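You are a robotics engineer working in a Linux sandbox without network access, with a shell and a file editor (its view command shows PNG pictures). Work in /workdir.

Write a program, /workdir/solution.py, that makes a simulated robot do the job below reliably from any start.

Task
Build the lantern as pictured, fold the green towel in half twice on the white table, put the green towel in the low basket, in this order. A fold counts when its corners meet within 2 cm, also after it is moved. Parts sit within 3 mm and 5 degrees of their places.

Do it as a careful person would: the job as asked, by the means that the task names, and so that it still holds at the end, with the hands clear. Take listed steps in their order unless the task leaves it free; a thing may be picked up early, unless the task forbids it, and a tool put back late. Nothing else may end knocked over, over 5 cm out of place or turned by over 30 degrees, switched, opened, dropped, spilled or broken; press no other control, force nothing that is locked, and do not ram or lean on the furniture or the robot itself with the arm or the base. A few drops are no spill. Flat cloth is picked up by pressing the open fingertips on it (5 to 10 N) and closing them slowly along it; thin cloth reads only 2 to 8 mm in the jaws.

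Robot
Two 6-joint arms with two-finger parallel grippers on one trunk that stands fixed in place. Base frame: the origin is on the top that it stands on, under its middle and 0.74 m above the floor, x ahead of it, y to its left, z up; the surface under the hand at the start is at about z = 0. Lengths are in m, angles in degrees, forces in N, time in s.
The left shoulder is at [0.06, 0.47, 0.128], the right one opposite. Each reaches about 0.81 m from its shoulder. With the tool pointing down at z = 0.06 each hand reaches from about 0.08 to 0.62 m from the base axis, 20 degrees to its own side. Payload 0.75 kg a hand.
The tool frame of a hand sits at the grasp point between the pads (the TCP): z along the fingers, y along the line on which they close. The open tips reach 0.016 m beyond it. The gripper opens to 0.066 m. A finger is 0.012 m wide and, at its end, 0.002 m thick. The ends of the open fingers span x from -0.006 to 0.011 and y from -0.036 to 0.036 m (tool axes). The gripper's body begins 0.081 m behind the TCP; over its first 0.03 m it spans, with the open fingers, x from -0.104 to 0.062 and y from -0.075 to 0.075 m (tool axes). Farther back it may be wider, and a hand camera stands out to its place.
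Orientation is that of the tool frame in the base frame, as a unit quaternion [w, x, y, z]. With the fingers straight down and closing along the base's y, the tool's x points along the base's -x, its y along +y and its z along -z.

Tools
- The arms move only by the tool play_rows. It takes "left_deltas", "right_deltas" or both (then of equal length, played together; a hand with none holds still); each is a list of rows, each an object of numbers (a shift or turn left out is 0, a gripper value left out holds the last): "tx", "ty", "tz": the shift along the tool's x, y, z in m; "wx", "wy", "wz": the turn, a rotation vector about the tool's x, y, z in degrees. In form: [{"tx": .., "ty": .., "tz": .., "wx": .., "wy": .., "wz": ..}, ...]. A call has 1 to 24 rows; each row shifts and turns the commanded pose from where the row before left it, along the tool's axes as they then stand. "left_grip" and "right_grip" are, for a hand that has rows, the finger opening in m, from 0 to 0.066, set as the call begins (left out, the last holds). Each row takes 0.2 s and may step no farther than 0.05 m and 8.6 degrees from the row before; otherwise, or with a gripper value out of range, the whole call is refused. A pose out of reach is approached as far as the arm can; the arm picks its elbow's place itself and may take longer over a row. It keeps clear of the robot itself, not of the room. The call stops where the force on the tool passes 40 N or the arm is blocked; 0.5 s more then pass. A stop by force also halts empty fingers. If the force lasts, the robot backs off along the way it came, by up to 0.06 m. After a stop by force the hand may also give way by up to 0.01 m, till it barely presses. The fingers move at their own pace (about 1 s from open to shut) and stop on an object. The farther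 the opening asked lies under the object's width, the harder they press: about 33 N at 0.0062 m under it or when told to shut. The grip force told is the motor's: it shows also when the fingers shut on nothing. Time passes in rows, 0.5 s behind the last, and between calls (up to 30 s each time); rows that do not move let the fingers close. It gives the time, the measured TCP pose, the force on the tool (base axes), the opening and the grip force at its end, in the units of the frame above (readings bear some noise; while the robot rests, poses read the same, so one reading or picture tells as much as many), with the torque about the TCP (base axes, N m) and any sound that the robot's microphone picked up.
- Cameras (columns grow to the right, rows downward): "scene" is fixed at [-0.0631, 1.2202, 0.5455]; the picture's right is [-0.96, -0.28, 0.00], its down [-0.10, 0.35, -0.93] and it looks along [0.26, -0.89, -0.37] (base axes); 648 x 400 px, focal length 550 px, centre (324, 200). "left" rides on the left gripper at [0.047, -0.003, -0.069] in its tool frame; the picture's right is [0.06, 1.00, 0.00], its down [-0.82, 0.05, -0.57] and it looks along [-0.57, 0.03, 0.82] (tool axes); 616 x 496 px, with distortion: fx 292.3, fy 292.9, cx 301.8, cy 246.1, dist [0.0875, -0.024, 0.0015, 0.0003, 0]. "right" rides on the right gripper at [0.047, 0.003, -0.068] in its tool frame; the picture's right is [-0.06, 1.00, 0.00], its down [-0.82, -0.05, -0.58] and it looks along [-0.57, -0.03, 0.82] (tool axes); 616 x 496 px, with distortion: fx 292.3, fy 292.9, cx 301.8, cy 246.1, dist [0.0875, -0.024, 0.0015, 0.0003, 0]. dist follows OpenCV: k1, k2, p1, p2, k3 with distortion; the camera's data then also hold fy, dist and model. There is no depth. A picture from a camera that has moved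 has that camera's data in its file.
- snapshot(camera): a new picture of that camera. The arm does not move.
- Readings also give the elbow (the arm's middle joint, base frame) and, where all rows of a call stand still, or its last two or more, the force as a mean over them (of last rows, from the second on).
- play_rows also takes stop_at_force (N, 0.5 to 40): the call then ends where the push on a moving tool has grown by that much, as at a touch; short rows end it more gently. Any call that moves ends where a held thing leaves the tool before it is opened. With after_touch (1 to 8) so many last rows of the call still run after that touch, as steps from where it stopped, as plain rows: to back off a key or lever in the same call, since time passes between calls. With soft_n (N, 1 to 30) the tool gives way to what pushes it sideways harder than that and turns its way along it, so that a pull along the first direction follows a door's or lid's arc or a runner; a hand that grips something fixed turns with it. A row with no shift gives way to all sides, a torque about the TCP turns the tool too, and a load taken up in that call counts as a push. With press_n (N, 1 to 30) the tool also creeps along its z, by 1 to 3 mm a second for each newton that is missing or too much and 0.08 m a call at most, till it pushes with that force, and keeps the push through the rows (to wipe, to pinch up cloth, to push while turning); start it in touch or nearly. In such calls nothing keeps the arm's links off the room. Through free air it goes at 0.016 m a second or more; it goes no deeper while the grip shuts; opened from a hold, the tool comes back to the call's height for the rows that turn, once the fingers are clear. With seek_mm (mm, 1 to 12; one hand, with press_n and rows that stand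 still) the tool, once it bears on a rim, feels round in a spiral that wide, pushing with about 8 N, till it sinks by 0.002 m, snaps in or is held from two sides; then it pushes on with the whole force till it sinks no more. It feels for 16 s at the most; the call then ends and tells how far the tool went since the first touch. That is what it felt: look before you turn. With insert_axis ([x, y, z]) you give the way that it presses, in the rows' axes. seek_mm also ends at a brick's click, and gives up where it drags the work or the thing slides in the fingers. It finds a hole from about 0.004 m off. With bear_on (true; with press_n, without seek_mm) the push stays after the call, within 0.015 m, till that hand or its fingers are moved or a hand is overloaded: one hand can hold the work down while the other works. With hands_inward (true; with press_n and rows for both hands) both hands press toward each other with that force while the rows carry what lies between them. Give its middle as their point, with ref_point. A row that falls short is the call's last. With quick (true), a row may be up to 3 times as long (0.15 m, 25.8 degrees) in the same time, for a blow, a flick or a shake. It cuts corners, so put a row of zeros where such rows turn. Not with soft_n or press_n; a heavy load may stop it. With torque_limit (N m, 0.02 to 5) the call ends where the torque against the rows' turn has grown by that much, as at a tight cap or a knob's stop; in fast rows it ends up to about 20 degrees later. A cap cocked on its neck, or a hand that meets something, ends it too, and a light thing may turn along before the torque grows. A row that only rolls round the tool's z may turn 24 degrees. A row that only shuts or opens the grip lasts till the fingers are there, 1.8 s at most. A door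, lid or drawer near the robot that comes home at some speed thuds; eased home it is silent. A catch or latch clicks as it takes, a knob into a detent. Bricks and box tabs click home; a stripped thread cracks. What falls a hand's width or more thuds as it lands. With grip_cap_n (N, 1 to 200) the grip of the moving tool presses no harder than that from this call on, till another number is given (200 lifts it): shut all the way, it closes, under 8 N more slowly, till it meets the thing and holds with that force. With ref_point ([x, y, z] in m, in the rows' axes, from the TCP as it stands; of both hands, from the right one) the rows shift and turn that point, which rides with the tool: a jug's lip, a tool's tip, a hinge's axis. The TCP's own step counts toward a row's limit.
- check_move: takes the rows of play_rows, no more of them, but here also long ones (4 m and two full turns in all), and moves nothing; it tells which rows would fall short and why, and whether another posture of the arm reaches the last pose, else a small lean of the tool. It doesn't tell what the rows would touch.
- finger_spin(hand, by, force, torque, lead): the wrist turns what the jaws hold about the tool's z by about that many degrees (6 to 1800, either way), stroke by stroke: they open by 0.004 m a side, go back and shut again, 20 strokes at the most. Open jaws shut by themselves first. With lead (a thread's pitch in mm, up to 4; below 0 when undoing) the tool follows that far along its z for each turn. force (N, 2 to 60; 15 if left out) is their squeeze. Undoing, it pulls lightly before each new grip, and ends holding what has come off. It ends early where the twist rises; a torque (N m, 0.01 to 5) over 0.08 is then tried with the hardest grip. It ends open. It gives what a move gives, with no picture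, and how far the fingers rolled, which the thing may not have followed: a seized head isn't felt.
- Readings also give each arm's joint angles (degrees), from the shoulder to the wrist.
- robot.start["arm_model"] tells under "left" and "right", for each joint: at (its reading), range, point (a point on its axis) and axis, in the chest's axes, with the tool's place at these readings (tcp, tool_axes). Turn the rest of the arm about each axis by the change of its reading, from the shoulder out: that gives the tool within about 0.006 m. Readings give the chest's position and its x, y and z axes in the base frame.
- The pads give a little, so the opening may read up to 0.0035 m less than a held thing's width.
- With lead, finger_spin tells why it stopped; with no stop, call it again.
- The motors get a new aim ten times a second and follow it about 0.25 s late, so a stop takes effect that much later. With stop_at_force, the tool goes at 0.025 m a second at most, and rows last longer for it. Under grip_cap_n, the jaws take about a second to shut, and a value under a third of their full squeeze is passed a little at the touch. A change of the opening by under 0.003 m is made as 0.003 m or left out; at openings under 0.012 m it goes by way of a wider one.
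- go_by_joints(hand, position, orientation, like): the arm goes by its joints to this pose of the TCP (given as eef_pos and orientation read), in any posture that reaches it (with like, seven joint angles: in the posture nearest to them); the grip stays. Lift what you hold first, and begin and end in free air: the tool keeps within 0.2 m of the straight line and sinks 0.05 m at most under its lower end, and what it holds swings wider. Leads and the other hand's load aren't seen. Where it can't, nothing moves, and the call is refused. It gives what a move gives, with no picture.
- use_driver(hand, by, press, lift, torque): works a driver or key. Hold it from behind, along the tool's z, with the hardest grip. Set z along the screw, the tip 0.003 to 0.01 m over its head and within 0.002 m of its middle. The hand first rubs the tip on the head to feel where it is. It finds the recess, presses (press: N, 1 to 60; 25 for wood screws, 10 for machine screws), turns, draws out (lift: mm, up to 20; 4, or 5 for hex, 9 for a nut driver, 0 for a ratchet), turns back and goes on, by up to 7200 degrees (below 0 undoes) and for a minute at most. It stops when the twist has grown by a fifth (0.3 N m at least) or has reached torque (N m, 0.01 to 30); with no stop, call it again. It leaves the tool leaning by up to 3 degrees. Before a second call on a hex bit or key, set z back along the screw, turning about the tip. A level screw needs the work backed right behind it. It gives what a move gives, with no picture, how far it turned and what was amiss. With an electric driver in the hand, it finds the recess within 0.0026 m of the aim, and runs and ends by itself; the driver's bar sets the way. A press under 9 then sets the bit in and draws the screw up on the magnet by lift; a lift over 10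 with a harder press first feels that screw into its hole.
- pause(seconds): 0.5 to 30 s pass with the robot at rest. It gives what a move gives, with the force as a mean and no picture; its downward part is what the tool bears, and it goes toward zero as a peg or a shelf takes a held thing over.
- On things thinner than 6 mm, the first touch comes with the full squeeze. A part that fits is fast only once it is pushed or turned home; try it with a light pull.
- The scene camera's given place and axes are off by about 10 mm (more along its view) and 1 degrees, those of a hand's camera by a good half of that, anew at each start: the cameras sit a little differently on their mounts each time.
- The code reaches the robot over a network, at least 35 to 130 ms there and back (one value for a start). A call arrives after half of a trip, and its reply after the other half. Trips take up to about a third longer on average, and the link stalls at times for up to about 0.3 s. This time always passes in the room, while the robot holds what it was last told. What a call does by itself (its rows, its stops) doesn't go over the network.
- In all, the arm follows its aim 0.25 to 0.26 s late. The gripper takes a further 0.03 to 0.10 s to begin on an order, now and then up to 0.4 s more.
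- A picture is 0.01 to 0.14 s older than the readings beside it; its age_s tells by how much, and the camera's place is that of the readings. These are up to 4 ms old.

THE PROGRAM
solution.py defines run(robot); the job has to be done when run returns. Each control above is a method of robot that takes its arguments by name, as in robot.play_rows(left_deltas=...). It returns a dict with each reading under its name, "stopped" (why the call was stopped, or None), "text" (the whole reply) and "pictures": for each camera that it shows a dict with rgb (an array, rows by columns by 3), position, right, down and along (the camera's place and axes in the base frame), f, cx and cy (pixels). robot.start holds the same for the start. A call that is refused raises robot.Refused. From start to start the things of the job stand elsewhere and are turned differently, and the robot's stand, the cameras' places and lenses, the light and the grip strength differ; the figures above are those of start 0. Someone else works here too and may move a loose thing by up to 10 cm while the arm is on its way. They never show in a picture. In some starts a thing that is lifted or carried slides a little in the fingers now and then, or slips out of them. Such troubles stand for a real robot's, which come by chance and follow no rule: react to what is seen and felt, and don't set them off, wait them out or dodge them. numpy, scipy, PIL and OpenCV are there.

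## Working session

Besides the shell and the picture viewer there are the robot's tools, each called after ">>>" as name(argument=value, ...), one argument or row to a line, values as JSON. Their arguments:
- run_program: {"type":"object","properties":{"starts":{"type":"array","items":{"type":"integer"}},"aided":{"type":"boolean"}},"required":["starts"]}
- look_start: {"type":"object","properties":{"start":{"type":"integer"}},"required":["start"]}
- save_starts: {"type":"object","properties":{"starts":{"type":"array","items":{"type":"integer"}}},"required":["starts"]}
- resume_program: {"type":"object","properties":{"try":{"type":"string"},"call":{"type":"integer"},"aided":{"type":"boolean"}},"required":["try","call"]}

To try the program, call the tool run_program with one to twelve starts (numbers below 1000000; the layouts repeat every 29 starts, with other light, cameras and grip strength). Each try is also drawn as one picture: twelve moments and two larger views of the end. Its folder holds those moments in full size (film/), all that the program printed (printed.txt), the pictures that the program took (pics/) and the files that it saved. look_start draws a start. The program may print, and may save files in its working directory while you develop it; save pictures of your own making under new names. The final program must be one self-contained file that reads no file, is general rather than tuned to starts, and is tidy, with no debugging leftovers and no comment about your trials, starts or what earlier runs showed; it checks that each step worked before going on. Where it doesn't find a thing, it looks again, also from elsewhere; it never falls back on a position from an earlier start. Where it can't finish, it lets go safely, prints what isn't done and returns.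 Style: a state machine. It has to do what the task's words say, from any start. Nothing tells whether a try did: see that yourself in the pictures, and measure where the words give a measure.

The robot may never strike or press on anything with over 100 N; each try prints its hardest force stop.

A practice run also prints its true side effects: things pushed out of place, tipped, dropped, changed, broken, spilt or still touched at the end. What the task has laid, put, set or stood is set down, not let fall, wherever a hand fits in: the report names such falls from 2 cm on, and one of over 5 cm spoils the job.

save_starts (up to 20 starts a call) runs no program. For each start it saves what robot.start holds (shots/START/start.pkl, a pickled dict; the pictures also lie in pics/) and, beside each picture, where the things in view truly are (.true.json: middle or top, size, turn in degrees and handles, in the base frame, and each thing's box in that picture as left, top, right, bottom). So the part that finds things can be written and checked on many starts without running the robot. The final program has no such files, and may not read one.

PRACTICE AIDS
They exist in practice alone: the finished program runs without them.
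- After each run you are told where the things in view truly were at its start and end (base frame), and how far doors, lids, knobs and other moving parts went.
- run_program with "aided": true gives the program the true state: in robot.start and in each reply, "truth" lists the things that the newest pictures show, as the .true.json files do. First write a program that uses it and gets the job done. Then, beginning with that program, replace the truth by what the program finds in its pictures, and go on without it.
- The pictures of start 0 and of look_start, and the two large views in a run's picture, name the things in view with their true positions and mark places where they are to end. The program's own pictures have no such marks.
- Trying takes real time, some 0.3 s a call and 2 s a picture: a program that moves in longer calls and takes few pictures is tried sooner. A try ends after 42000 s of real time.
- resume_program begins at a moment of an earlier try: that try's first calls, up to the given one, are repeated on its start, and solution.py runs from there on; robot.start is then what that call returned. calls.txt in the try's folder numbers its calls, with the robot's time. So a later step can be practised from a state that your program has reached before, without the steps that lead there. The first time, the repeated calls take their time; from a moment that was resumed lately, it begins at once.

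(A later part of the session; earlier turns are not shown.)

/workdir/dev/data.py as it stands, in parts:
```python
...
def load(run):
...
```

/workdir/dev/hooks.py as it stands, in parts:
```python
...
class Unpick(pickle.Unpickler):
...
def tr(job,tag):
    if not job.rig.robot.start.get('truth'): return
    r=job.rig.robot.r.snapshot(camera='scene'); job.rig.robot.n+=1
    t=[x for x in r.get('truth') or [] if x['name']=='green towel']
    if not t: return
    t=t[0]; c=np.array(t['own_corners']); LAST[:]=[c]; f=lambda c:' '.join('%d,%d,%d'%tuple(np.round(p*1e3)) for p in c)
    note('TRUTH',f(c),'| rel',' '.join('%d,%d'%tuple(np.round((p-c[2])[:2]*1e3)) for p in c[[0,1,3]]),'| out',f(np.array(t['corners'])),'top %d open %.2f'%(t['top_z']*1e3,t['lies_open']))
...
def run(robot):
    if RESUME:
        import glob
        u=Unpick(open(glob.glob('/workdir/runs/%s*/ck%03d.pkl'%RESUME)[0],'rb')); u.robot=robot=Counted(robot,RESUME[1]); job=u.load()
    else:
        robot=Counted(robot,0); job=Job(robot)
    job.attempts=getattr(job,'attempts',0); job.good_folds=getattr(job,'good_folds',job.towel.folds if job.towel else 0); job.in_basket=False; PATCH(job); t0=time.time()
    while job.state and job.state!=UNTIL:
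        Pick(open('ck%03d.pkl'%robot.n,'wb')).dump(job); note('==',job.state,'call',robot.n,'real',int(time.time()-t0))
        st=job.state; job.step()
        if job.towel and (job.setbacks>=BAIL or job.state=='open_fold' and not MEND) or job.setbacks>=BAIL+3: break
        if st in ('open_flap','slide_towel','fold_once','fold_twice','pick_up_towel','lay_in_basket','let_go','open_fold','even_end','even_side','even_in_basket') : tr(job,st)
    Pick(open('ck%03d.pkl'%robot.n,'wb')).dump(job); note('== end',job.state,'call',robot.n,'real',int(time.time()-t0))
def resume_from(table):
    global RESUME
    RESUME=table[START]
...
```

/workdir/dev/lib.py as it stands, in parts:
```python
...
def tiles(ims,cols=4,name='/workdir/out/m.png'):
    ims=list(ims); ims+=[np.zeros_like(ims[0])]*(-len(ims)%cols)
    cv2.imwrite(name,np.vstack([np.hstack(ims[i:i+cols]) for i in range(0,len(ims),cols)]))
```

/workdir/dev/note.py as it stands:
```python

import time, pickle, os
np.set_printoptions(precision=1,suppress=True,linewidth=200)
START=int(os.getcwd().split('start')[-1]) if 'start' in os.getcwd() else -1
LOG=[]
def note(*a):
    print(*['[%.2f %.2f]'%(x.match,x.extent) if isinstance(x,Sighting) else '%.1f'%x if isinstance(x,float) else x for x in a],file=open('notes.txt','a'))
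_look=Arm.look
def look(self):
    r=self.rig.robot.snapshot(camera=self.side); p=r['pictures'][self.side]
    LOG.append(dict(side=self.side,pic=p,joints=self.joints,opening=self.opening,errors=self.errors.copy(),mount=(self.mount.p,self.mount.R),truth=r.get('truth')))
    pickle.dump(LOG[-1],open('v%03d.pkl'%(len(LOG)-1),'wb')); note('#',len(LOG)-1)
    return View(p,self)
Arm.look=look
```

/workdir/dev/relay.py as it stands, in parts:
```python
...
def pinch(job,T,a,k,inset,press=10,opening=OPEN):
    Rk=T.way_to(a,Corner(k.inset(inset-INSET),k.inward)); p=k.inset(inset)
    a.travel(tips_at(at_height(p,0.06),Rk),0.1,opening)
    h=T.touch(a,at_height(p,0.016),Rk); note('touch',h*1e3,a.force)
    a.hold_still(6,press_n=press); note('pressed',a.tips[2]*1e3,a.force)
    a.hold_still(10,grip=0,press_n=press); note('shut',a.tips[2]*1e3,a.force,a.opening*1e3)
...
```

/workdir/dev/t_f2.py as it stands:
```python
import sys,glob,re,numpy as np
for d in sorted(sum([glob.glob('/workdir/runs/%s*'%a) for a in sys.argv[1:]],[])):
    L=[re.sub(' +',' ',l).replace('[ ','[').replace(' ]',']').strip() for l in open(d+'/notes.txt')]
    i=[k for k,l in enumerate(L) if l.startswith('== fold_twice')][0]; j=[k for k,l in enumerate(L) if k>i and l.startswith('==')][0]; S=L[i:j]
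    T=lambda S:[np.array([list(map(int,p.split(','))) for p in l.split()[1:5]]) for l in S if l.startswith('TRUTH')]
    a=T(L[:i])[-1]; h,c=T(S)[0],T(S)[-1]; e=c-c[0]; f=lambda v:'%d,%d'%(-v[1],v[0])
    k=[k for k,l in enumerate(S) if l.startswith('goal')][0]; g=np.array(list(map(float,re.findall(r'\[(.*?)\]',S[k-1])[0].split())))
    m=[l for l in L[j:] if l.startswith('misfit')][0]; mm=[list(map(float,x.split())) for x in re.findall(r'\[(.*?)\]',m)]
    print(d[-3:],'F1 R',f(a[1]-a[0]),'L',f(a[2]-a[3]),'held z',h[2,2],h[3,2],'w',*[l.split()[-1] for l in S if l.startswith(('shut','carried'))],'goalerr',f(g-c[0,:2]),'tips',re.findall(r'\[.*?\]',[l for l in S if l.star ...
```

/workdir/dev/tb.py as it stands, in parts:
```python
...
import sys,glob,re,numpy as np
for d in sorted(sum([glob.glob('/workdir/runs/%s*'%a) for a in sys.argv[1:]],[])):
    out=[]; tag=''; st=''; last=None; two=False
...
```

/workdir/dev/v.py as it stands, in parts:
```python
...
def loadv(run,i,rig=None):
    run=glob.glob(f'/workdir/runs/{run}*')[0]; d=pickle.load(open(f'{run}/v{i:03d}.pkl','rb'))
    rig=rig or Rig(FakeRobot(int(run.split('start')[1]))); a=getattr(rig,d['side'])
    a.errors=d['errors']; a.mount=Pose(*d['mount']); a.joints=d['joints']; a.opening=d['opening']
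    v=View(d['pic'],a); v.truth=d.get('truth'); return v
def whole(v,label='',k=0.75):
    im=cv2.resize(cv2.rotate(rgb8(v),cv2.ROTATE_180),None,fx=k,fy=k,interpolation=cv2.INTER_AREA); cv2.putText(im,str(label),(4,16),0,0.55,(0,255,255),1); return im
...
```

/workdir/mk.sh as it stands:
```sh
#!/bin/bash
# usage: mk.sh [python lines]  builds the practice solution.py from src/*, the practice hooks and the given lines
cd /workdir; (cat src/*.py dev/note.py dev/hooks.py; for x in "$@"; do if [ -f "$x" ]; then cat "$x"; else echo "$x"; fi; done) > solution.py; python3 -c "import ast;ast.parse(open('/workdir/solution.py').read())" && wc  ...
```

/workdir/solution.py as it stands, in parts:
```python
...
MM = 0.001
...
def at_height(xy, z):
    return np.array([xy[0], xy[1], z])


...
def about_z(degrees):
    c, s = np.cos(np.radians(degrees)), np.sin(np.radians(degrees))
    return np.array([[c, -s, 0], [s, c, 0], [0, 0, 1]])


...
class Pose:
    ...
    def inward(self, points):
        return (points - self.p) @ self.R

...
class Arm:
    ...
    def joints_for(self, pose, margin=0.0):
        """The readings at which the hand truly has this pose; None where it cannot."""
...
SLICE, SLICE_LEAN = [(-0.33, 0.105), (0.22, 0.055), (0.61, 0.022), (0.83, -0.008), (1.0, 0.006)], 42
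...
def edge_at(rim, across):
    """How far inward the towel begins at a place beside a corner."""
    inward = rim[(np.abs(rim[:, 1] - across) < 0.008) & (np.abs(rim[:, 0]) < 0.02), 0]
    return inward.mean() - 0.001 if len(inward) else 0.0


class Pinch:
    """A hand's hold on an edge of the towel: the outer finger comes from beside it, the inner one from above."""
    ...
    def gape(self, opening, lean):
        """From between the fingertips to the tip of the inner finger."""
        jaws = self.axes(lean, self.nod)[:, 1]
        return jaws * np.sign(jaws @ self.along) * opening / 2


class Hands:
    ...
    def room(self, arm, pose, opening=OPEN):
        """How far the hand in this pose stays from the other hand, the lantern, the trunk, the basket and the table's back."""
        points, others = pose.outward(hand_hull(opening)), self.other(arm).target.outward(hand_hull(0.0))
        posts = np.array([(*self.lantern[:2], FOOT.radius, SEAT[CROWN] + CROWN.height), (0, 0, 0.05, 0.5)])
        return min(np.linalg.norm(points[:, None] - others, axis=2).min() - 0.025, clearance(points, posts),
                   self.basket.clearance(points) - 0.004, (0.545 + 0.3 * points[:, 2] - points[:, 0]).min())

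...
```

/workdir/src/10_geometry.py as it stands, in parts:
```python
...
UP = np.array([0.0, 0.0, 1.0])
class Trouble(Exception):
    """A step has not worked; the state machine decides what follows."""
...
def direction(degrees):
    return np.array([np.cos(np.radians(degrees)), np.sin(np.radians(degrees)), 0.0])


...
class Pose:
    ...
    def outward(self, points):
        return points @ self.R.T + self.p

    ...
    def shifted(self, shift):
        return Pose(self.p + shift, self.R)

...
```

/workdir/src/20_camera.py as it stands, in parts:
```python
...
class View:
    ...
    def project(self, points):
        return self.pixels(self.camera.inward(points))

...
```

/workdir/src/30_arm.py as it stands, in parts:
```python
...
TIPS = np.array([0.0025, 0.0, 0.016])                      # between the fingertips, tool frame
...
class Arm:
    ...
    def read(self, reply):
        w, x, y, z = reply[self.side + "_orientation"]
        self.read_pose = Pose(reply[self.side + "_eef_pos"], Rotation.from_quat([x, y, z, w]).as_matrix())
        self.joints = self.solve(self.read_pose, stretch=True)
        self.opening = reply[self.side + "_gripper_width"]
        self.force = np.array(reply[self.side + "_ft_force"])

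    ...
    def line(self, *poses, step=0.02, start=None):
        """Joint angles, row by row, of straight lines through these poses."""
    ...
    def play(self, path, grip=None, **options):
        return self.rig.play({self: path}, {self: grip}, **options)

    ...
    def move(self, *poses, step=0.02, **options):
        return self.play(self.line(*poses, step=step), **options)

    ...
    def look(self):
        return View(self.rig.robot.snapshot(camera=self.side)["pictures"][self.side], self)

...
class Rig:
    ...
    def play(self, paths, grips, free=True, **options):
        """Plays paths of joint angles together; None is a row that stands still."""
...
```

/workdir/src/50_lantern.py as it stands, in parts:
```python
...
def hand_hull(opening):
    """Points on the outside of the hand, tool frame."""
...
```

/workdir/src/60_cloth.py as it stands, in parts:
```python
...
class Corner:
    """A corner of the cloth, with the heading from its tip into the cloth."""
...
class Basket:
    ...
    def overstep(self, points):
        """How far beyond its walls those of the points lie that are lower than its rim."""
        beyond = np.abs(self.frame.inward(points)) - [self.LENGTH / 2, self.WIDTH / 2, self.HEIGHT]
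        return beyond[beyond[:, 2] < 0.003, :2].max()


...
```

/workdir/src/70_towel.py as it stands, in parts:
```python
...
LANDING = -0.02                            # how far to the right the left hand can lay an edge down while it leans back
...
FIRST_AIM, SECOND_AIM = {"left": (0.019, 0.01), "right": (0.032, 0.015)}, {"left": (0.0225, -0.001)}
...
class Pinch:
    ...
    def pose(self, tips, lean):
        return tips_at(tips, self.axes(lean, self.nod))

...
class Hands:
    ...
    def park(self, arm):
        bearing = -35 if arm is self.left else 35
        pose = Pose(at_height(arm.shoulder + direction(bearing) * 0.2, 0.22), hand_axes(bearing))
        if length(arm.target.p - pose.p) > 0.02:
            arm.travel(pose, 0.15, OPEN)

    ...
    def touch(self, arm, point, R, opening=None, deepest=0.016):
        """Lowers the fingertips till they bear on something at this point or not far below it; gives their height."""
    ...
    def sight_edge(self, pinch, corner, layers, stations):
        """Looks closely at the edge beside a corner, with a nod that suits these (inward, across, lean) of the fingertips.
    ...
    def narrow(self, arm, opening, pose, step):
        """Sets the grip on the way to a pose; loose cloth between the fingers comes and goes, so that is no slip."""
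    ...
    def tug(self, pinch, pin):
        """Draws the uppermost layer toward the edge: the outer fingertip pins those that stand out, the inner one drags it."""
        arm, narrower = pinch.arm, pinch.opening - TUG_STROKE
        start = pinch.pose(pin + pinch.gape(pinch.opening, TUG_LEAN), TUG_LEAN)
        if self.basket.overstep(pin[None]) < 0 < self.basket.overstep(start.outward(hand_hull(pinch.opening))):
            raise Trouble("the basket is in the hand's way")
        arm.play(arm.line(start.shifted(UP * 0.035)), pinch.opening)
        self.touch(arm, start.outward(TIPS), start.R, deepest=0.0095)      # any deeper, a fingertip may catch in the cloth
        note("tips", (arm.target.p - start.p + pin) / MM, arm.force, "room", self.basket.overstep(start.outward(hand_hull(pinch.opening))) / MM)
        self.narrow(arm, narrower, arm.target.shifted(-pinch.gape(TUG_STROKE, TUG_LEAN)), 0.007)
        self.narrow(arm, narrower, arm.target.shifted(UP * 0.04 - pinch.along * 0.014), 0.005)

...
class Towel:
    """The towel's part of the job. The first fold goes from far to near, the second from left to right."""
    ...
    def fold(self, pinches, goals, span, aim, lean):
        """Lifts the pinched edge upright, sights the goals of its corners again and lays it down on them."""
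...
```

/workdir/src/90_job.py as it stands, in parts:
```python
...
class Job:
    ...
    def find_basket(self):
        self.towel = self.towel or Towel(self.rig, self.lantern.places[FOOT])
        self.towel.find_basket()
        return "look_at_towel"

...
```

```bash
cd /workdir && ls -lt dev | head -60 | awk '{print $6,$7,$8,$9}' | tr '\n' ';'; echo; head -c 1500 dev/relay.py; echo; python3 dev/t_f2.py 175 176 155 2>&1 | tail -40; ls runs | cut -c1-3 | uniq | tr '\n' ' ' | tail -c 300
```

```text
   ;Jan 4 02:46 pc.py;Jan 4 02:46 t_seq.py;Jan 4 02:12 p_hold.py;Jan 4 02:10 p_tug.py;Jan 4 01:55 t_tugs.py;Jan 4 01:03 probe.py;Jan 4 01:03 t_carry.py;Jan 4 00:58 t_glass.py;Jan 4 00:29 t_lay2.py;Jan 4 00:29 tb.py;Jan 4 00:28 tk.py;Jan 4 00:16 p_take.py;Jan 3 23:17 t_wide2.py;Jan 3 23:17 t_f1.py;Jan 3 23:13 t_wide.py;Jan 3 22:27 t_f2.py;Jan 3 21:49 p_drag.py;Jan 3 21:45 td.py;Jan 3 21:43 t_reach3.py;Jan 3 21:42 t_hold4.py;Jan 3 21:42 t_hold3.py;Jan 3 21:42 t_hold2.py;Jan 3 21:42 t_hold.py;Jan 3 21:23 p_sl2.py;Jan 3 21:20 t_reach2.py;Jan 3 21:19 t_left2.py;Jan 3 21:17 t_pick.py;Jan 3 21:17 t_left.py;Jan 3 21:16 crops.py;Jan 3 20:30 t_side.py;Jan 3 14:03 t_ledge3.py;Jan 3 14:02 t_ledge2.py;Jan 3 12:15 hooks.py;Jan 3 12:14 pm.py;Jan 3 12:14 meas.py;Jan 3 11:54 unused.py;Jan 3 09:44 flapx.py;Jan 3 09:43 x.py;Jan 3 09:36 t_sweep.py;Jan 3 09:36 t_weave.py;Jan 3 09:13 t_ledge.py;Jan 3 08:39 tugb.py;Jan 3 07:59 tug.py;Jan 3 07:59 tt.py;Jan 3 07:52 side.py;Jan 3 07:19 f2a.py;Jan 3 07:12 f2all.py;Jan 3 07:11 flaps.py;Jan 3 06:21 t_lean.py;Jan 3 05:35 cyc7.py;Jan 3 05:33 tails.py;Jan 3 05:33 scs.py;Jan 3 03:18 sc1.py;Jan 3 03:16 f2stat.py;Jan 3 02:47 left_behind.py;Jan 3 01:48 p_s3.py;Jan 3 00:15 p_s2.py;Jan 2 22:57 cyc6.py;Jan 2 21:28 p_ly.py;
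def relay(job,T,L,R,tops,bottoms,bias,spread=0.0,apex=0.19,end=(0.0,0.02)):
    for a in (L,R): tops[a]=T.take(a,tops[a])
    truth(job,'taken')
    v=unit(at_height(bottoms[L].tip-bottoms[R].tip,0)); u=np.cross(UP,v); out={L:v,R:-v}
    Rs={a:a.target.R for a in (L,R)}
    T.carry({a:[(tops[a].inset(HELD)-u*0.02+UP*0.05,Rs[a])] for a in (L,R)},[4])
    for a in (L,R):
        b=find_corner(a.look(),bottoms[a],0.025,uppermost=False); bottoms[a]=b or bottoms[a]
    v=unit(at_height(bottoms[L].tip-bottoms[R].tip,0)); u=np.cross(UP,v); out={L:v,R:-v}
    Rs={a:about_z(wrapped(heading(-u-out[a])-tops[a].inward))@Rs[a] for a in (L,R)}
    g={a:at_height(bottoms[a].tip,0)-(u+out[a])*HELD/2**.5 for a in (L,R)}
    T.carry({a:[(g[a]-u*(apex-bias+0.02)+UP*apex+out[a]*spread,Rs[a])] for a in (L,R)},[9]); truth(job,'apex'); note(L.tips*1e3,R.tips*1e3,L.force,R.force)
    T.carry({a:[(g[a]-u*(apex-bias)+UP*apex+out[a]*spread,Rs[a]),(g[a]-u*(0.04-min(bias,0.02))+UP*0.04+out[a]*spread,Rs[a]),(g[a]-u*end[0]+UP*end[1]+out[a]*spread,Rs[a])] for a in (L,R)},[2,10,4]); truth(job,'down'); note((L.tips-g[L])*1e3,(R.tips-g[R])*1e3,L.force,R.force,L.opening*1e3,R.opening*1e3)
    T.release(L,R,opening=0.04); truth(job,'released')
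    for a in (L,R):
        t=find_corner(a.look(),Corner(at_height(bottoms[a].tip,level(2)),bottoms[a].inward),0.04)
        note('err',a.side,t and (t.tip-bottoms[a].tip)*1e3); tops[a]=t or Corner(at_height(bottoms[a].tip,level(2)),bottoms[a].inward)
def fold2(job,T,L,R,
283 F1 R 12,1 L 12,-5 held z 38 5 w 5.4 4.8 4.8 goalerr 15,4 tips [0.1 -1.1 0.7] y -169 p12,13,3 l2,6,9 ovh 8
286 F1 R 11,0 L 11,-3 held z 27 3 w 6.7 5.4 5.1 goalerr 16,-3 tips [0.6 -2.1 0.9] y -166 p11,19,5 l-2,2,4 ovh 13
290 F1 R 11,-2 L 15,-15 held z 24 4 w 6.1 4.6 4.6 goalerr 13,-8 tips [1.1 -3.2 3.5] y -150 p13,4,-4 l-3,2,18 ovh 6
291 F1 R 14,6 L 15,-6 held z 37 27 w 6.6 4.9 4.9 goalerr 15,8 tips [0.6 0.2 1.6] y -159 p13,10,-2 l6,9,5 ovh 2
292 F1 R 10,0 L 12,-4 held z 20 3 w 6.5 6.1 6.1 goalerr 9,4 tips [0.3 0. 0.4] y -158 p11,12,-3 l0,2,0 ovh 10
293 F1 R 11,-8 L 10,-4 held z 47 26 w 7.6 7.3 7.3 goalerr 14,-7 tips [0.5 -0.5 1.3] y -165 p11,10,-10 l-10,0,-3 ovh 4
294 F1 R 12,-2 L 10,-5 held z 32 18 w 6.6 6.4 6.4 goalerr 17,-1 tips [1.1 1. -0.7] y -168 p12,9,-5 l-4,1,2 ovh -1
295 F1 R 12,-1 L 13,-5 held z 46 29 w 6.2 4.6 4.3 goalerr 19,-2 tips [1.6 0.3 -0.8] y -110 p12,9,-16 l-1,5,-13 ovh -6
296 F1 R 12,1 L 12,-5 held z 36 7 w 4.8 4.8 4.8 goalerr 14,4 tips [1.2 -0.4 2.9] y -168 p12,13,6 l1,8,11 ovh 7
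297 F1 R 8,-6 L 9,-7 held z 34 8 w 7.2 6.5 6.2 goalerr 14,-9 tips [1.3 -0.2 1.1] y -168 p8,19,-2 l-6,0,4 ovh 16
298 F1 R 10,-2 L 10,-5 held z 13 4 w 7.8 7.4 7.4 goalerr 14,2 tips [1.8 -0.2 1.8] y -169 p10,27,11 l-1,5,7 ovh 14
299 F1 R 11,2 L 11,-8 held z 24 12 w 7.1 7.1 7.1 goalerr 9,9 tips [1.4 0.7 -2.] y -158 p12,3,-4 l3,5,13 ovh 6
290 F1 R 11,1 L 11,-3 held z 33 19 w 7.5 7.0 6.7 goalerr 16,-1 tips [0.5 -1.8 1.] y 4 p11,11,-2 l1,2,-2 ovh -8
295 F1 R 11,2 L 13,-4 held z 35 17 w 7.1 6.9 6.4 goalerr 14,0 tips [0.6 -1.5 0.9] y 6 p12,-1,-5 l2,-2,-3 ovh -3
299 F1 R 10,0 L 13,-4 held z 37 21 w 6.9 6.4 4.8 goalerr 14,13 tips [1.4 -1.7 0.7] y -11 p11,-2,-17 l1,3,-3 ovh -2
311 F1 R 14,-2 L 15,-11 held z 33 12 w 7.8 7.4 7.0 goalerr 19,3 tips [1.4 -0.8 0.4] y -6 p14,1,-8 l-2,-5,-4 ovh -6
323 F1 R 7,-6 L 8,-9 held z 10 3 w 6.9 6.8 6.9 goalerr 10,-4 tips [1.8 -1.4 1.4] y -13 p7,10,-4 l-6,-2,3 ovh -1
326 F1 R 12,-1 L 16,-13 held z 20 13 w 7.2 6.5 6.0 goalerr 17,1 tips [2. -1.1 1.2] y -4 p12,7,1 l-2,-3,7 ovh -5
327 F1 R 14,4 L 14,-6 held z 40 20 w 5.8 5.4 4.5 goalerr 16,2 tips [2.3 -1. 2.] y 11 p14,4,-1 l5,2,2 ovh -4
329 F1 R 10,-2 L 9,-4 held z 25 3 w 12.6 12.2 11.5 goalerr 10,1 tips [2.4 0.6 -0.5] y 5 p10,6,-1 l-2,3,3 ovh -4
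331 F1 R 13,0 L 12,-9 held z 37 11 w 6.6 5.8 5.5 goalerr 18,14 tips [1.9 0.4 2.3] y 0 p13,10,1 l-2,0,6 ovh -5
332 F1 R 14,0 L 12,-9 held z 34 8 w 6.8 6.5 5.3 goalerr 21,0 tips [0.5 -2.7 2.5] y 13 p13,11,6 l-2,-1,2 ovh -10
340 F1 R 10,-2 L 11,-5 held z 9 3 w 8.0 7.8 7.8 goalerr 16,3 tips [2.2 -3.3 1.3] y -13 p10,14,2 l-2,-1,0 ovh -7
352 F1 R 11,-1 L 13,-3 held z 33 3 w 5.3 4.9 4.6 goalerr 15,1 tips [1.1 -2.4 1.2] y -15 p11,7,-17 l-1,17,11 ovh -3
334 F1 R 10,-3 L 11,-8 held z 11 3 w 11.6 11.4 11.1 goalerr 16,1 tips [1.9 -0.4 0.3] y -6 p10,16,0 l-3,-3,3 ovh 0
335 F1 R 12,1 L 12,-8 held z 43 21 w 7.0 6.7 6.5 goalerr 17,4 tips [0.8 -2.1 2.1] y -5 p12,7,-7 l1,-1,-5 ovh -7
Traceback (most recent call last):
  File "/workdir/dev/t_f2.py", line 4, in <module>
    i=[k for k,l in enumerate(L) if l.startswith('== fold_twice')][0]; j=[k for k,l in enumerate(L) if k>i and l.startswith('==')][0]; S=L[i:j]
      ~~~~~~~~~~~~~~~~~~~~~~~~~~~~~~~~~~~~~~~~~~~~~~~~~~~~~~~~~~~~^^^
IndexError: list index out of range
110 111 112 113 114 115 116 117 118 119 120 121 122 123 124 125 126 127 128 129 130 131 132 133 134 135 136 137 138 139 140 141 142 143 144 145 146 147 148 149 150 151 152 153 154 155 156 157 158 159 160 161 162 163 164 165 166 167 168 169 170 171 172 173 174 175 176 177 178 179 186 187 197 201 202 
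```

```bash
cd /workdir && python3 - <<'E'
import re
s=open('src/70_towel.py').read()
s=s.replace("""        if self.basket.overstep(pin[None]) < 0 < self.basket.overstep(start.outward(hand_hull(pinch.opening))):
            raise Trouble("the basket is in the hand's way")
""","""        in_basket = self.basket.overstep(pin[None]) < 0
        if in_basket and self.basket.overstep(start.outward(hand_hull(pinch.opening))) > 0:
            raise Trouble("the basket is in the hand's way")
""")
s=s.replace("""start.R, deepest=0.0095)      # any deeper, a fingertip may catch in the cloth""","""start.R, deepest=0.0095 if in_basket else 0.016)    # wires let a fingertip sink in""")
open('src/70_towel.py','w').write(s)
E
grep -n "wires let" src/70_towel.py; awk 'length>140{print FILENAME": "FNR": "$0}' src/*.py | grep -v "note(" ; cat dev/v.py; for d in 175_start352 176_start343 176_start339 176_start345 175_start299 175_start290 176_start342 176_start346; do echo -n "$d "; awk '/== fold_twice/{f=1} f&&/^# /{printf "%s ",$2} f&&/== (even|slide)/{exit}' runs/$d/notes.txt; echo; done
```

```text
309:        self.touch(arm, start.outward(TIPS), start.R, deepest=0.0095 if in_basket else 0.016)    # wires let a fingertip sink in
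src/40_parts.py: 176:         rim = view.project(pose.outward(np.array([direction(angle) * 0.95 * shape.radius + UP * shape.height for angle in range(0, 360, 10)])))
import sys; sys.path.insert(0,'/workdir/dev')
from lib import *
def loadv(run,i,rig=None):
    run=glob.glob(f'/workdir/runs/{run}*')[0]; d=pickle.load(open(f'{run}/v{i:03d}.pkl','rb'))
    rig=rig or Rig(FakeRobot(int(run.split('start')[1]))); a=getattr(rig,d['side'])
    a.errors=d['errors']; a.mount=Pose(*d['mount']); a.joints=d['joints']; a.opening=d['opening']
    v=View(d['pic'],a); v.truth=d.get('truth'); return v
def whole(v,label='',k=0.75):
    im=cv2.resize(cv2.rotate(rgb8(v),cv2.ROTATE_180),None,fx=k,fy=k,interpolation=cv2.INTER_AREA); cv2.putText(im,str(label),(4,16),0,0.55,(0,255,255),1); return im
if __name__=='__main__':
    tiles([whole(loadv(sys.argv[1],int(i)),i,float(sys.argv[3])) for i in sys.argv[4:]],int(sys.argv[2]))
175_start352 85 86 87 88 89 90 
176_start343 82 83 84 85 86 
176_start339 97 98 99 100 101 102 
176_start345 107 108 109 110 111 
175_start299 114 115 116 117 118 
175_start290 83 84 85 86 87 
176_start342 82 83 84 85 86 
176_start346 85 86 87 88 89 
```

```bash
cd /workdir && python3 - <<'E'
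s=open('src/40_parts.py').read()
s=s.replace("""        rim = view.project(pose.outward(np.array([direction(angle) * 0.95 * shape.radius + UP * shape.height for angle in range(0, 360, 10)])))
""","""        ring = np.array([direction(angle) for angle in range(0, 360, 10)])
        rim = view.project(pose.outward(ring * 0.95 * shape.radius + UP * shape.height))
""")
open('src/40_parts.py','w').write(s)
E
sed -n 168,186p src/40_parts.py
cat > dev/t_apex.py <<'E'
import sys; sys.path.insert(0,'/workdir/dev')
from v import *
ims=[]
for d in sys.argv[1:]:
    L=open('/workdir/runs/%s/notes.txt'%d).read().split('\n'); i=[k for k,l in enumerate(L) if l.startswith('== fold_twice')][0]
    j=[k for k,l in enumerate(L) if k>i and l.startswith('goal')][0]; n=[int(l.split()[1]) for l in L[i:j] if l.startswith('# ')][-1]
    ims.append(whole(loadv(d,n),d[-3:],0.6))
tiles(ims,4)
E
python3 dev/t_apex.py 175_start352 176_start343 176_start339 176_start345 175_start299 175_start290 176_start342 176_start346
```

```text
def is_amber(light):
    return (light[..., 0] > 0.13) & (light[..., 0] > 2.5 * light[..., 1])


def colour_fits(sighting):
    """Whether the picture has the part's colour where the fitted part is, and not where it is open."""
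    view, shape, pose = sighting.view, sighting.shape, sighting.pose
    if shape is GLASS:                     # from above only its rim shows the colour
        ring = np.array([direction(angle) for angle in range(0, 360, 10)])
        rim = view.project(pose.outward(ring * 0.95 * shape.radius + UP * shape.height))
        if np.mean(is_amber(sample(view.light, rim)) & view.shows(rim)) > 0.5:
            return True
    points = np.array([direction(angle) * share * shape.radius + UP * shape.height * 0.8
                       for share in np.linspace(0.1, 0.95, 12) for angle in range(0, 360, 20)])
    pixels = view.project(pose.outward(points))
    shown = view.shows(pixels)
    solid = np.isfinite(shape.met_at(pose.inward(view.camera.p), points))[shown]
    light = sample(view.light, pixels)[shown]
    if solid.sum() < 12:
```

View /workdir/out/m.png

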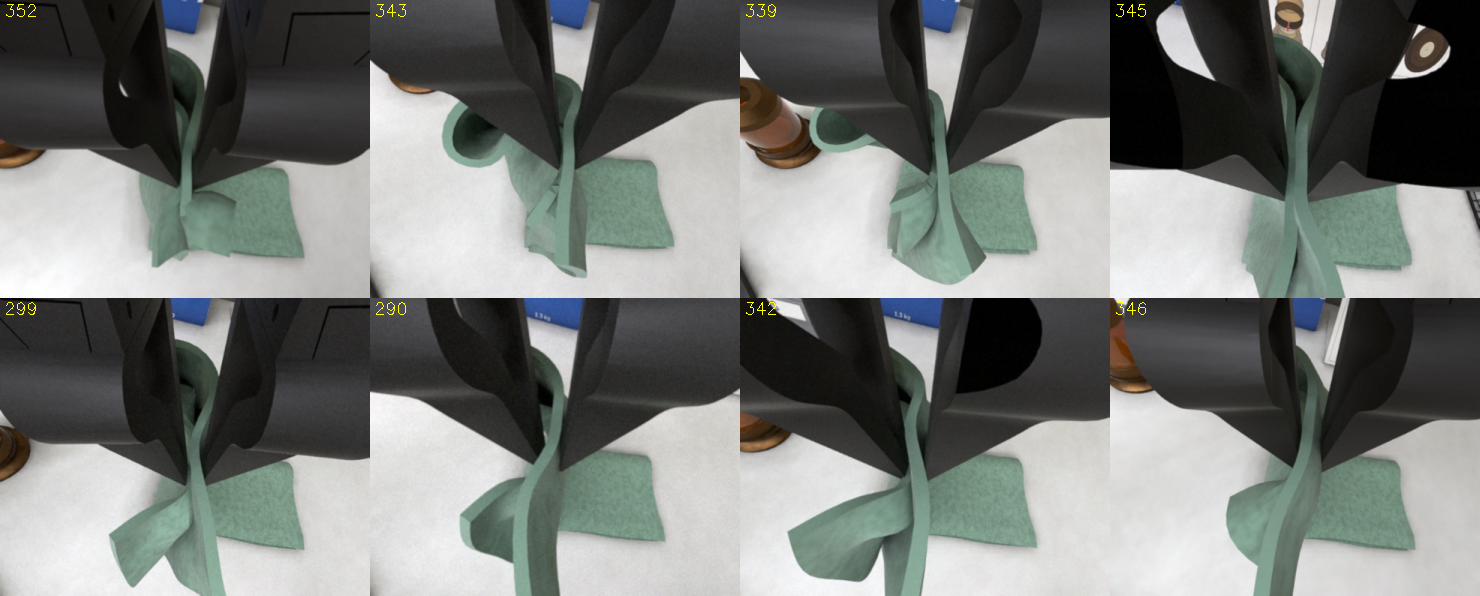

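```bash
cd /workdir && cat > dev/t_apex.py <<'E'
import sys,re; sys.path.insert(0,'/workdir/dev')
from v import *
ims=[]
for d in sorted(sum([glob.glob('/workdir/runs/%s*'%a) for a in sys.argv[3:]],[])):
    L=open(d+'/notes.txt').read().split('\n'); ii=[k for k,l in enumerate(L) if l.startswith('== fold_twice')]
    if not ii: continue
    i=ii[0]; e=[k for k,l in enumerate(L) if k>i and l.startswith('==')][0]; jj=[k for k,l in enumerate(L) if i<k<e and l.startswith('goal')]
    if not jj: continue
    n=[int(l.split()[1]) for l in L[i:jj[0]] if l.startswith('# ')][-1]
    c=[np.array([list(map(int,p.split(','))) for p in l.split()[1:5]]) for l in L[i:e] if l.startswith('TRUTH')][-1]; c=c-c[0]
    im=whole(loadv(d.split('/')[-1],n),'',float(sys.argv[2])); h,w=im.shape[:2]; im=np.ascontiguousarray(im[:,int(w*.17):int(w*.83)])
    cv2.putText(im,d[-3:]+' p%d,%d l%d,%d'%(*-c[2:,1],*c[2:,0]),(2,14),0,0.45,(0,255,255),1); ims.append(im)
tiles(ims,int(sys.argv[1]))
E
python3 dev/t_apex.py 7 0.5 175_start295 175_start311 175_start32 175_start33 175_start340 176_start334 176_start335 176_start337 176_start338 176_start341 176_start344 177 197 201
```

```text
(no output)
```

View /workdir/out/m.png

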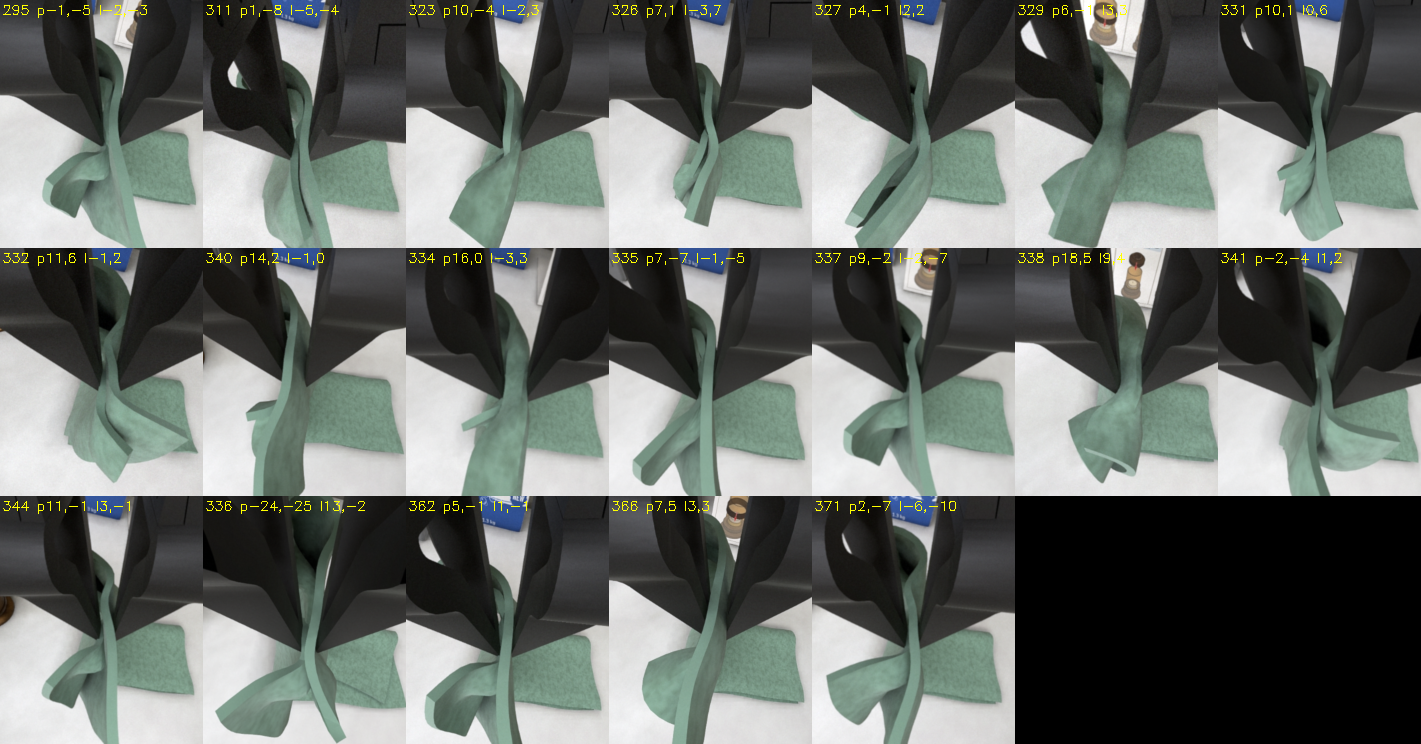

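```bash
cd /workdir && cat dev/t_seq.py dev/pc.py; ls runs/202_start372/pics | tail -30 | tr '\n' ' '; cat runs/202_start372/pics/$(ls runs/202_start372/pics | grep json | tail -1) | head -c 700; ls runs/202_start372 runs/202_start372/film
```

```text
import glob,json,sys
for r in sys.argv[2:]:
    d='/workdir/runs/'+r
    fs=sorted(glob.glob(d+'/pics/*t.json'))[2:]
    snaps=[l.split() for l in open(d+'/calls.txt') if 'snapshot' in l]
    print(r,'; '.join('%s c%s z%d'%(f.split('/')[-1][:5],s[0],json.load(open(f))['position'][2]*100) for f,s in list(zip(fs,snaps))[-int(sys.argv[1]):]))
import sys,glob,cv2,numpy as np
cols,k=int(sys.argv[1]),float(sys.argv[2]); ims=[]
for a in sys.argv[3:]:
    if '_' in a: run=a; continue
    im=cv2.rotate(cv2.imread(glob.glob('/workdir/runs/%s/pics/%03d_*.png'%(run,int(a)))[0]),cv2.ROTATE_180)[120:,90:530]; im=cv2.resize(im,None,fx=k,fy=k,interpolation=cv2.INTER_AREA)
    im=np.uint8(np.clip(im*(225/np.percentile(im,95)),0,255)); cv2.putText(im,run[-3:]+':'+a,(4,16),0,0.5,(0,255,255),1); ims.append(im)
ims+=[ims[0]*0]*(-len(ims)%cols); cv2.imwrite('/workdir/out/m.png',np.vstack([np.hstack(ims[i:i+cols]) for i in range(0,len(ims),cols)]))
363_left.json 363_left.png 366_right.json 366_right.png 367_right.json 367_right.png 383_right.json 383_right.png 384_right.json 384_right.png 386_right.json 386_right.png 387_right.json 387_right.png 400_right.json 400_right.png 419_right.json 419_right.png 423_right.json 423_right.png 425_right.json 425_right.png 431_right.json 431_right.png 433_right.json 433_right.png 435_right.json 435_right.png 436_right.json 436_right.png {"position": [0.2554, -0.3661, 0.1636], "right": [0.9623, -0.0229, 0.2713], "down": [-0.1686, -0.8326, 0.5275], "along": [0.2138, -0.5533, -0.8051], "f": 292.3, "cx": 301.8, "cy":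 246.1, "fy": 292.9, "dist": [0.0875, -0.024, 0.0015, 0.0003, 0], "model": "radial", "age_s": 0.043}runs/202_start372:
calls.txt
film
film.png
pics
printed.txt
solution.py

runs/202_start372/film:
00_0s.png
01_25s.png
02_65s.png
03_93s.png
04_121s.png
05_156s.png
06_209s.png
07_262s.png
08_327s.png
09_406s.png
10_536s.png
11_660s.png
```

```bash
cd /workdir && cat > dev/t_apex2.py <<'E'
# the picture at the top of the second fold, in tidy runs
import sys,glob,json,cv2,numpy as np
cols,k=int(sys.argv[1]),float(sys.argv[2]); ims=[]
for d in sorted(sum([glob.glob('/workdir/runs/%s*'%a) for a in sys.argv[3:]],[])):
    fs=[f for f in sorted(glob.glob(d+'/pics/*left.json')) if (lambda j:0.25<j['position'][2]<0.31 and 0.1<j['position'][1]<0.22 and j['position'][0]<0.27 and j['right'][1]>0.8)(json.load(open(f)))]
    if not fs: continue
    f=fs[-1]; im=cv2.rotate(cv2.imread(f[:-4]+'png'),cv2.ROTATE_180)[:,100:516]; im=cv2.resize(im,None,fx=k,fy=k,interpolation=cv2.INTER_AREA)
    im=np.uint8(np.clip(im*(225/np.percentile(im,95)),0,255)); cv2.putText(im,d[-3:]+':'+f.split('/')[-1][:3],(4,16),0,0.5,(0,255,255),1); ims.append(im)
ims+=[ims[0]*0]*(-len(ims)%cols); cv2.imwrite('/workdir/out/m.png',np.vstack([np.hstack(ims[i:i+cols]) for i in range(0,len(ims),cols)]))
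E
python3 dev/t_apex2.py 6 0.5 202
```

```text
(no output)
```

View /workdir/out/m.png

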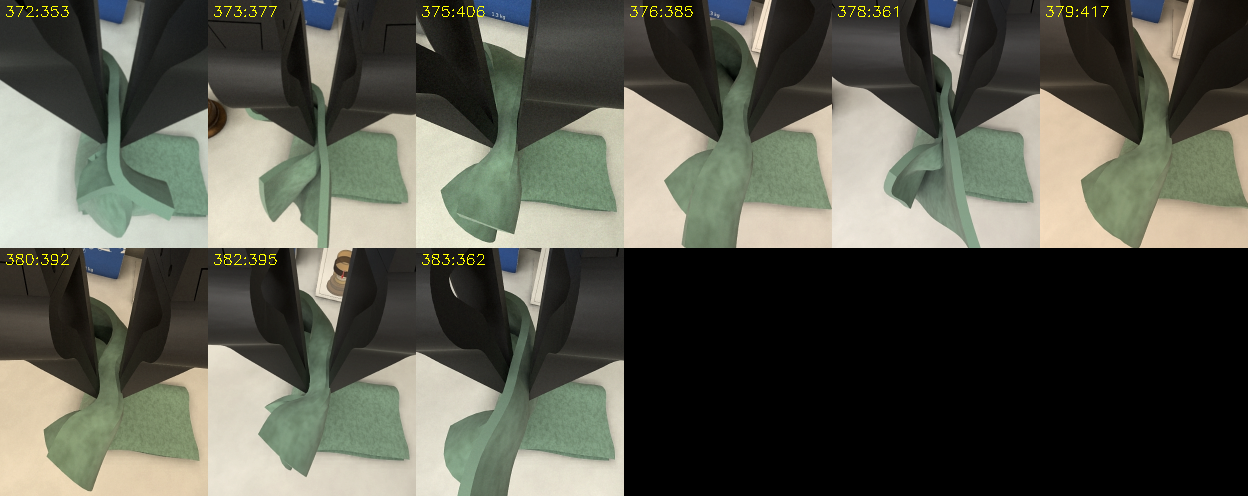

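```bash
cd /workdir && for f in $(grep -l "slice room\|^variant" runs/*/notes.txt 2>/dev/null); do echo $f; grep -v "^#\|^corner" $f | cut -c1-170 | head -24; done | head -120; ls -d runs/1[5-7][0-9]* | wc -l
```

```text
130
```

```bash
cd /workdir && cat dev/t_reach2.py | head -30; grep -n "def site" -A22 src/50_lantern.py; for d in runs/17[56]*; do echo -n "${d: -3}:$(grep -m1 '== fold_twice' $d/notes.txt | awk '{print $4}'),"; done; echo; grep -h "^spread 1" runs/176_start34[2-4]/notes.txt | cut -c1-150
```

```text
import sys; sys.path.insert(0,'/workdir/dev')
from t_ledge2 import *
rig=Rig(FakeRobot(0)); L,R=rig.left,rig.right
p=Pinch(R,90,-90,-0.032,0.04)
for c in ([0.19,-0.18],[0.18,-0.19],[0.2,-0.16]):
    print('right',c,[ (lambda q:None if q is None else round(q[2]))(R.joints_for(p.pose(np.array([c[0]+0.032+b,c[1]+s*0.04,0])+p.gape(o,42),42))) for s,b,o in [(s,b,0.055) for s,b in SLICE]+[(1,0.006,0.012)]])
for c in ([0.19,0.29],[0.185,0.32],[0.24,0.29]):
  for lean in (42,35,28):
    for yaw in (0,15,30):
        p=Pinch(L,-90-yaw,90,0.05,0.04)
        print(c,lean,yaw,[ (lambda q:None if q is None else round(q[2]))(L.joints_for(p.pose(np.array([c[0]+0.05+b,c[1]-s*0.04,0])+p.gape(o,lean),lean),margin=4)) for s,b,o in [(s,b,0.055) for s,b in SLICE]+[(1,0.006,0.012)]], L.joints_for(p.pose(np.array([c[0]+0.05,c[1]-0.04,0])+p.gape(0.012,lean),lean)))
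print(FakeRobot(0).start['arm_model']['left'])
243:    def site(self):
244-        """Where to build: a spot with room round it, in easy reach and well away from the towel."""
245-        spots = self.ground.chart.points().reshape(-1, 3)
246-        reach = np.linalg.norm(spots[:, :2] - self.arm.shoulder[:2], axis=1)
247-        gaps = np.min([np.linalg.norm(spots - place, axis=1) - shape.radius
248-                       for shape, place in self.places.items() if shape is not FOOT], axis=0) - FOOT.radius
249-        room = self.ground.room.ravel()
250-        merit = (2 * np.minimum(gaps, 0.045) + np.minimum(spots[:, 1] - self.ground.towel_side, 0.29) + np.minimum(room, 0.12)
251-                 - 0.3 * np.maximum(np.abs(reach - 0.32) - 0.05, 0))
252-        staying = np.linalg.norm(spots - self.places[FOOT], axis=1) < 0.005
253-        usable = (gaps > 0.015) & (room > 0.07) & (self.ground.bare_room.ravel() > 0.03) & (0.2 < reach) & (reach < 0.45)
254-        return spots[np.where(staying, merit + 0.015, np.where(usable, merit, -1)).argmax()]
255-
256-    def pick(self, shape):
257-        arm, part = self.arm, Pose(self.places[shape], self.tilt)
258-        level, askew = part.p[2] if part.p[2] > 0.01 else 0.0, part.tilt() > 1
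259-        self.tries += 1
260-        if is_lying(part):
261-            yaw, self.lean, part = self.way_to_lying(shape, part)
262-            over = UP * (shape.radius + 0.015)
263-        else:
264-            yaw, self.lean = self.best_way(shape, part, range(-20, 36, 5), pitch=22.5 if shape is BAND else 10)
265-            over = part.R[:, 2] * (shape.height - GRIP[shape][1] + 0.004)
290:316,295:301,299:412,311:342,323:313,326:428,327:318,329:356,331:344,332:330,340:302,352:306,334:311,335:312,336:,337:303,338:312,339:394,341:313,342:316,343:322,344:319,345:384,346:331,
spread 1 688.6 [261.5  74.5] 1.1 [ 186.  -168.2] [ 330.2 -160.1] [338.  328.2] [191.8 298. ]
spread 1 700.0 [258.   73.5] 2.0 [ 184.  -174.2] [ 328.2 -160. ] [334.  332.2] [185.8 296. ]
spread 1 708.5 [260.  69.] 0.8 [ 182.  -176.2] [ 326.2 -168.1] [340.1 326.2] [191.8 294. ]
```

```bash
cd /workdir && cat > dev/p_sl3.py <<'E'
# the second fold with a sliced hold
F2={290:316,295:301,299:412,311:342,323:313,326:428,327:318,329:356,331:344,332:330,340:302,352:306,334:311,335:312,337:303,338:312,339:394,341:313,342:316,343:322,344:319,345:384,346:331}
F2={s:('%d_start%d'%(175 if i<12 else 176,s),n) for i,(s,n) in enumerate(F2.items())}
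if START>0: resume_from(F2)
E
./mk.sh dev/p_sl3.py; cat > dev/t_room2.py <<'E'
import sys; sys.path.insert(0,'/workdir'); sys.path.insert(0,'/workdir/dev')
import glob
src=open('/workdir/solution.py').read(); exec(src)
note=lambda *a:None
for s,(run,n) in F2.items():
    u=Unpick(open(glob.glob('/workdir/runs/%s*/ck%03d.pkl'%(run,n))[0],'rb')); u.robot=None; job=u.load(); T=job.towel; H=T.hands
    c=T.spread.corners; p=Pinch(T.left,T.spread.turn-90,90,0.05,0.04); fr=Pose(at_height(c[3].tip,0),about_z(p.inward))
    rim=fr.inward(np.pad(T.spread.rim,((0,0),(0,1))))
    out=[]
    for sh,b in SLICE:
        y=0.05+b*0.85; pl=fr.outward(np.array([sh*0.04+edge_at(rim,y),y,0])); pose=p.pose(pl+p.gape(0.055,42),42); q=T.left.joints_for(pose,margin=4)
        out.append('%d/%s'%(H.room(T.left,pose,0.055)/MM,None if q is None else round(q[2])))
    print(s,(H.lantern[:2]/MM).round(),(c[3].tip[:2]/MM).round(),(c[2].tip[:2]/MM).round(),*out)
E
python3 dev/t_room2.py
```

```text
2370 solution.py
290 [437. 453.] [186. 290.] [334. 324.] 33/138 63/145 94/149 117/153 115/150
295 [464. 571.] [186. 344.] [332. 380.] 101/139 133/147 163/152 184/157 184/154
299 [287. 453.] [190. 294.] [336. 298.] 0/136 20/144 39/148 50/152 55/149
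311 [325. 402.] [188. 284.] [326. 288.] -34/136 -20/144 8/148 32/151 29/149
323 [332. 427.] [188. 278.] [338. 288.] -17/137 5/144 32/148 56/152 54/149
326 [380. 419.] [198. 288.] [336. 292.] -20/134 16/142 47/146 62/150 66/147
327 [401. 439.] [184. 290.] [332. 326.] 9/139 39/146 68/150 89/154 89/151
329 [226. 638.] [204. 456.] [350. 460.] 69/128 53/138 63/145 73/150 79/149
331 [421. 438.] [196. 288.] [342. 324.] 16/136 40/144 71/148 91/152 91/149
332 [409. 429.] [186. 292.] [334. 324.] 8/137 33/145 64/149 85/153 84/150
340 [326. 405.] [198. 286.] [340. 288.] -23/133 -17/141 4/145 28/149 25/146
352 [331. 428.] [198. 290.] [344. 290.] -8/133 4/142 25/146 46/150 45/147
334 [415. 478.] [182. 290.] [330. 292.] 48/138 91/146 118/150 137/153 138/151
335 [389. 419.] [188. 292.] [334. 294.] -14/136 25/144 48/148 66/152 68/149
337 [391. 464.] [192. 342.] [340. 346.] -20/136 20/145 42/150 62/155 62/152
338 [414. 605.] [200. 452.] [350. 452.] 9/129 55/139 81/146 100/151 101/149
339 [307. 401.] [190. 290.] [338. 320.] -32/136 -21/144 -6/148 13/152 13/149
341 [324. 439.] [194. 292.] [336. 296.] -3/135 8/143 30/148 50/151 51/149
342 [330. 431.] [192. 298.] [338. 328.] -40/137 -9/144 20/149 43/152 41/150
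343 [420. 443.] [186. 296.] [334. 332.] 19/139 43/146 74/150 96/154 95/151
344 [315. 412.] [192. 294.] [340. 326.] -26/137 -21/145 0/149 20/153 19/150
345 [401. 622.] [208. 460.] [352. 458.] 14/127 48/137 79/144 98/149 100/147
346 [428. 459.] [190. 288.] [336. 304.] 35/137 65/145 94/149 118/152 117/150
```

```bash
cd /workdir && cat >> dev/p_sl3.py <<'E'
WAYS={'far':[(s,0.05+b*0.85) for s,b in SLICE],'near':[(-0.33,-0.012),(0.22,0.02),(0.61,0.045),(0.83,0.068),(1.0,0.056)]}
def slice2(H,pinch,corner,way,lean):
    arm,way=pinch.arm,[(share*pinch.depth,y) for share,y in way]
    frame,rim=H.sight_edge(pinch,corner,2,[(x+0.02,y,lean) for x,y in way])
    places=[frame.outward(np.array([x+edge_at(rim,max(y,0.012)),y,0])) for x,y in way]; pinch.aside=way[-1][1]
    def outer(place,opening=pinch.opening): return pinch.pose(place+pinch.gape(opening,lean),lean)
    start=outer(places[0]); note('slice room',H.room(arm,start,pinch.opening)/MM,'nod',pinch.nod)
    if H.room(arm,start,pinch.opening)<0.003: raise Trouble('no room')
    arm.play(arm.line(start.shifted(UP*0.025)),pinch.opening)
    table=UP*(H.touch(arm,start.outward(TIPS),start.R)-start.outward(TIPS)[2]-0.001)
    note("pinch",arm.side,"edge",np.array([edge_at(rim,y) for x,y in way])/MM,"touch",table[2]/MM+1,arm.force)
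    arm.move(*(outer(place+table) for place in places),step=0.005,free=False)
    note('sliced',(arm.tips-outer(places[-1]+table).outward(TIPS))/MM,arm.force,arm.joints); arm.look(); tr(H,'')
    for opening in (0.035,0.02,0):
        H.narrow(arm,opening,outer(places[-1]+table,opening or 0.007),0.005)
    note('closed',arm.force,arm.joints); arm.look()
def fold_twice(self):
    near_right,_,_,near_left=self.spread.corners; tr(self,'')
    pinch=Pinch(self.left,self.spread.turn-90,90,0.05,DEPTH)
    self.hands.park(self.right); note('variant',VAR[START])
    slice2(self.hands,pinch,near_left,WAYS[VAR[START]],40)
    goal=Corner(near_right.tip-pinch.along*np.clip(LANDING-near_right.tip[1],0,0.17),near_right.inward)
    self.fold([pinch],[goal],self.spread.width,SECOND_AIM,28); pinch.arm.look()
Towel.fold_twice=fold_twice
UNTIL='look_at_towel'; DEPTH=0.04; BAIL=1
VAR={334:'far',290:'far',346:'far',343:'near',352:'near',345:'near'}
E
./mk.sh dev/p_sl3.py
```

```text
2396 solution.py
```

>>> resume_program(
  try="176_start334",
  call=311,
  aided=true,
)

```text
start 334: the program ran to its end; ended at 566 s after 28 calls; force stops 0; side effects: none; picture: runs/203_start334/film.png
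truly, at the start (base frame, m): lantern foot middle [0.107, 0.12, 0.015], turned 91.0 degrees; lantern cup middle [0.212, 0.229, 0.007], turned 178.0 degrees; lantern tealight middle [0.297, 0.203, 0.009], turned 147.0 degrees; lantern glass middle [0.401, 0.209, 0.035], turned 47.0 degrees; lantern band middle [0.451, 0.375, 0.008], turned 132.0 degrees; lantern crown middle [0.33, 0.401, 0.013], turned 67.0 degrees; green towel middle [0.371, -0.112, 0.004], its own corners [[0.237, -0.346, 0.003], [0.378, -0.221, 0.008], [0.489, 0.13, 0.003], [0.402, -0.053, 0.008]], 81% lying open; white table top [0.35, -0.1, 0.0], turned -90.0 degrees; low basket top [0.41, -0.461, 0.004], turned -89.0 degrees; leaflet middle [0.629, -0.094, 0.133], turned -90.0 degrees; laundry powder box middle [0.7, 0.25, 0.118], turned -90.0 degrees
truly, at the end (base frame, m): lantern foot middle [0.412, 0.481, 0.015], turned 90.0 degrees; lantern glass middle [0.412, 0.481, 0.059], turned -4.0 degrees; lantern band middle [0.412, 0.481, 0.032], turned 65.0 degrees; lantern crown middle [0.412, 0.481, 0.1], turned -22.0 degrees; green towel middle [0.242, 0.091, 0.012], its own corners [[0.181, -0.01, 0.003], [0.178, -0.02, 0.008], [0.163, -0.018, 0.008], [0.158, -0.006, 0.015]], 28% lying open; white table top [0.35, -0.1, 0.0], turned -90.0 degrees; low basket top [0.41, -0.461, 0.004], turned -89.0 degrees; low basket middle [0.41, -0.461, 0.034], turned -89.0 degrees; leaflet middle [0.629, -0.094, 0.133], turned -90.0 degrees; parts bin middle [0.395, -0.66, 0.063], turned -90.0 degrees
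```

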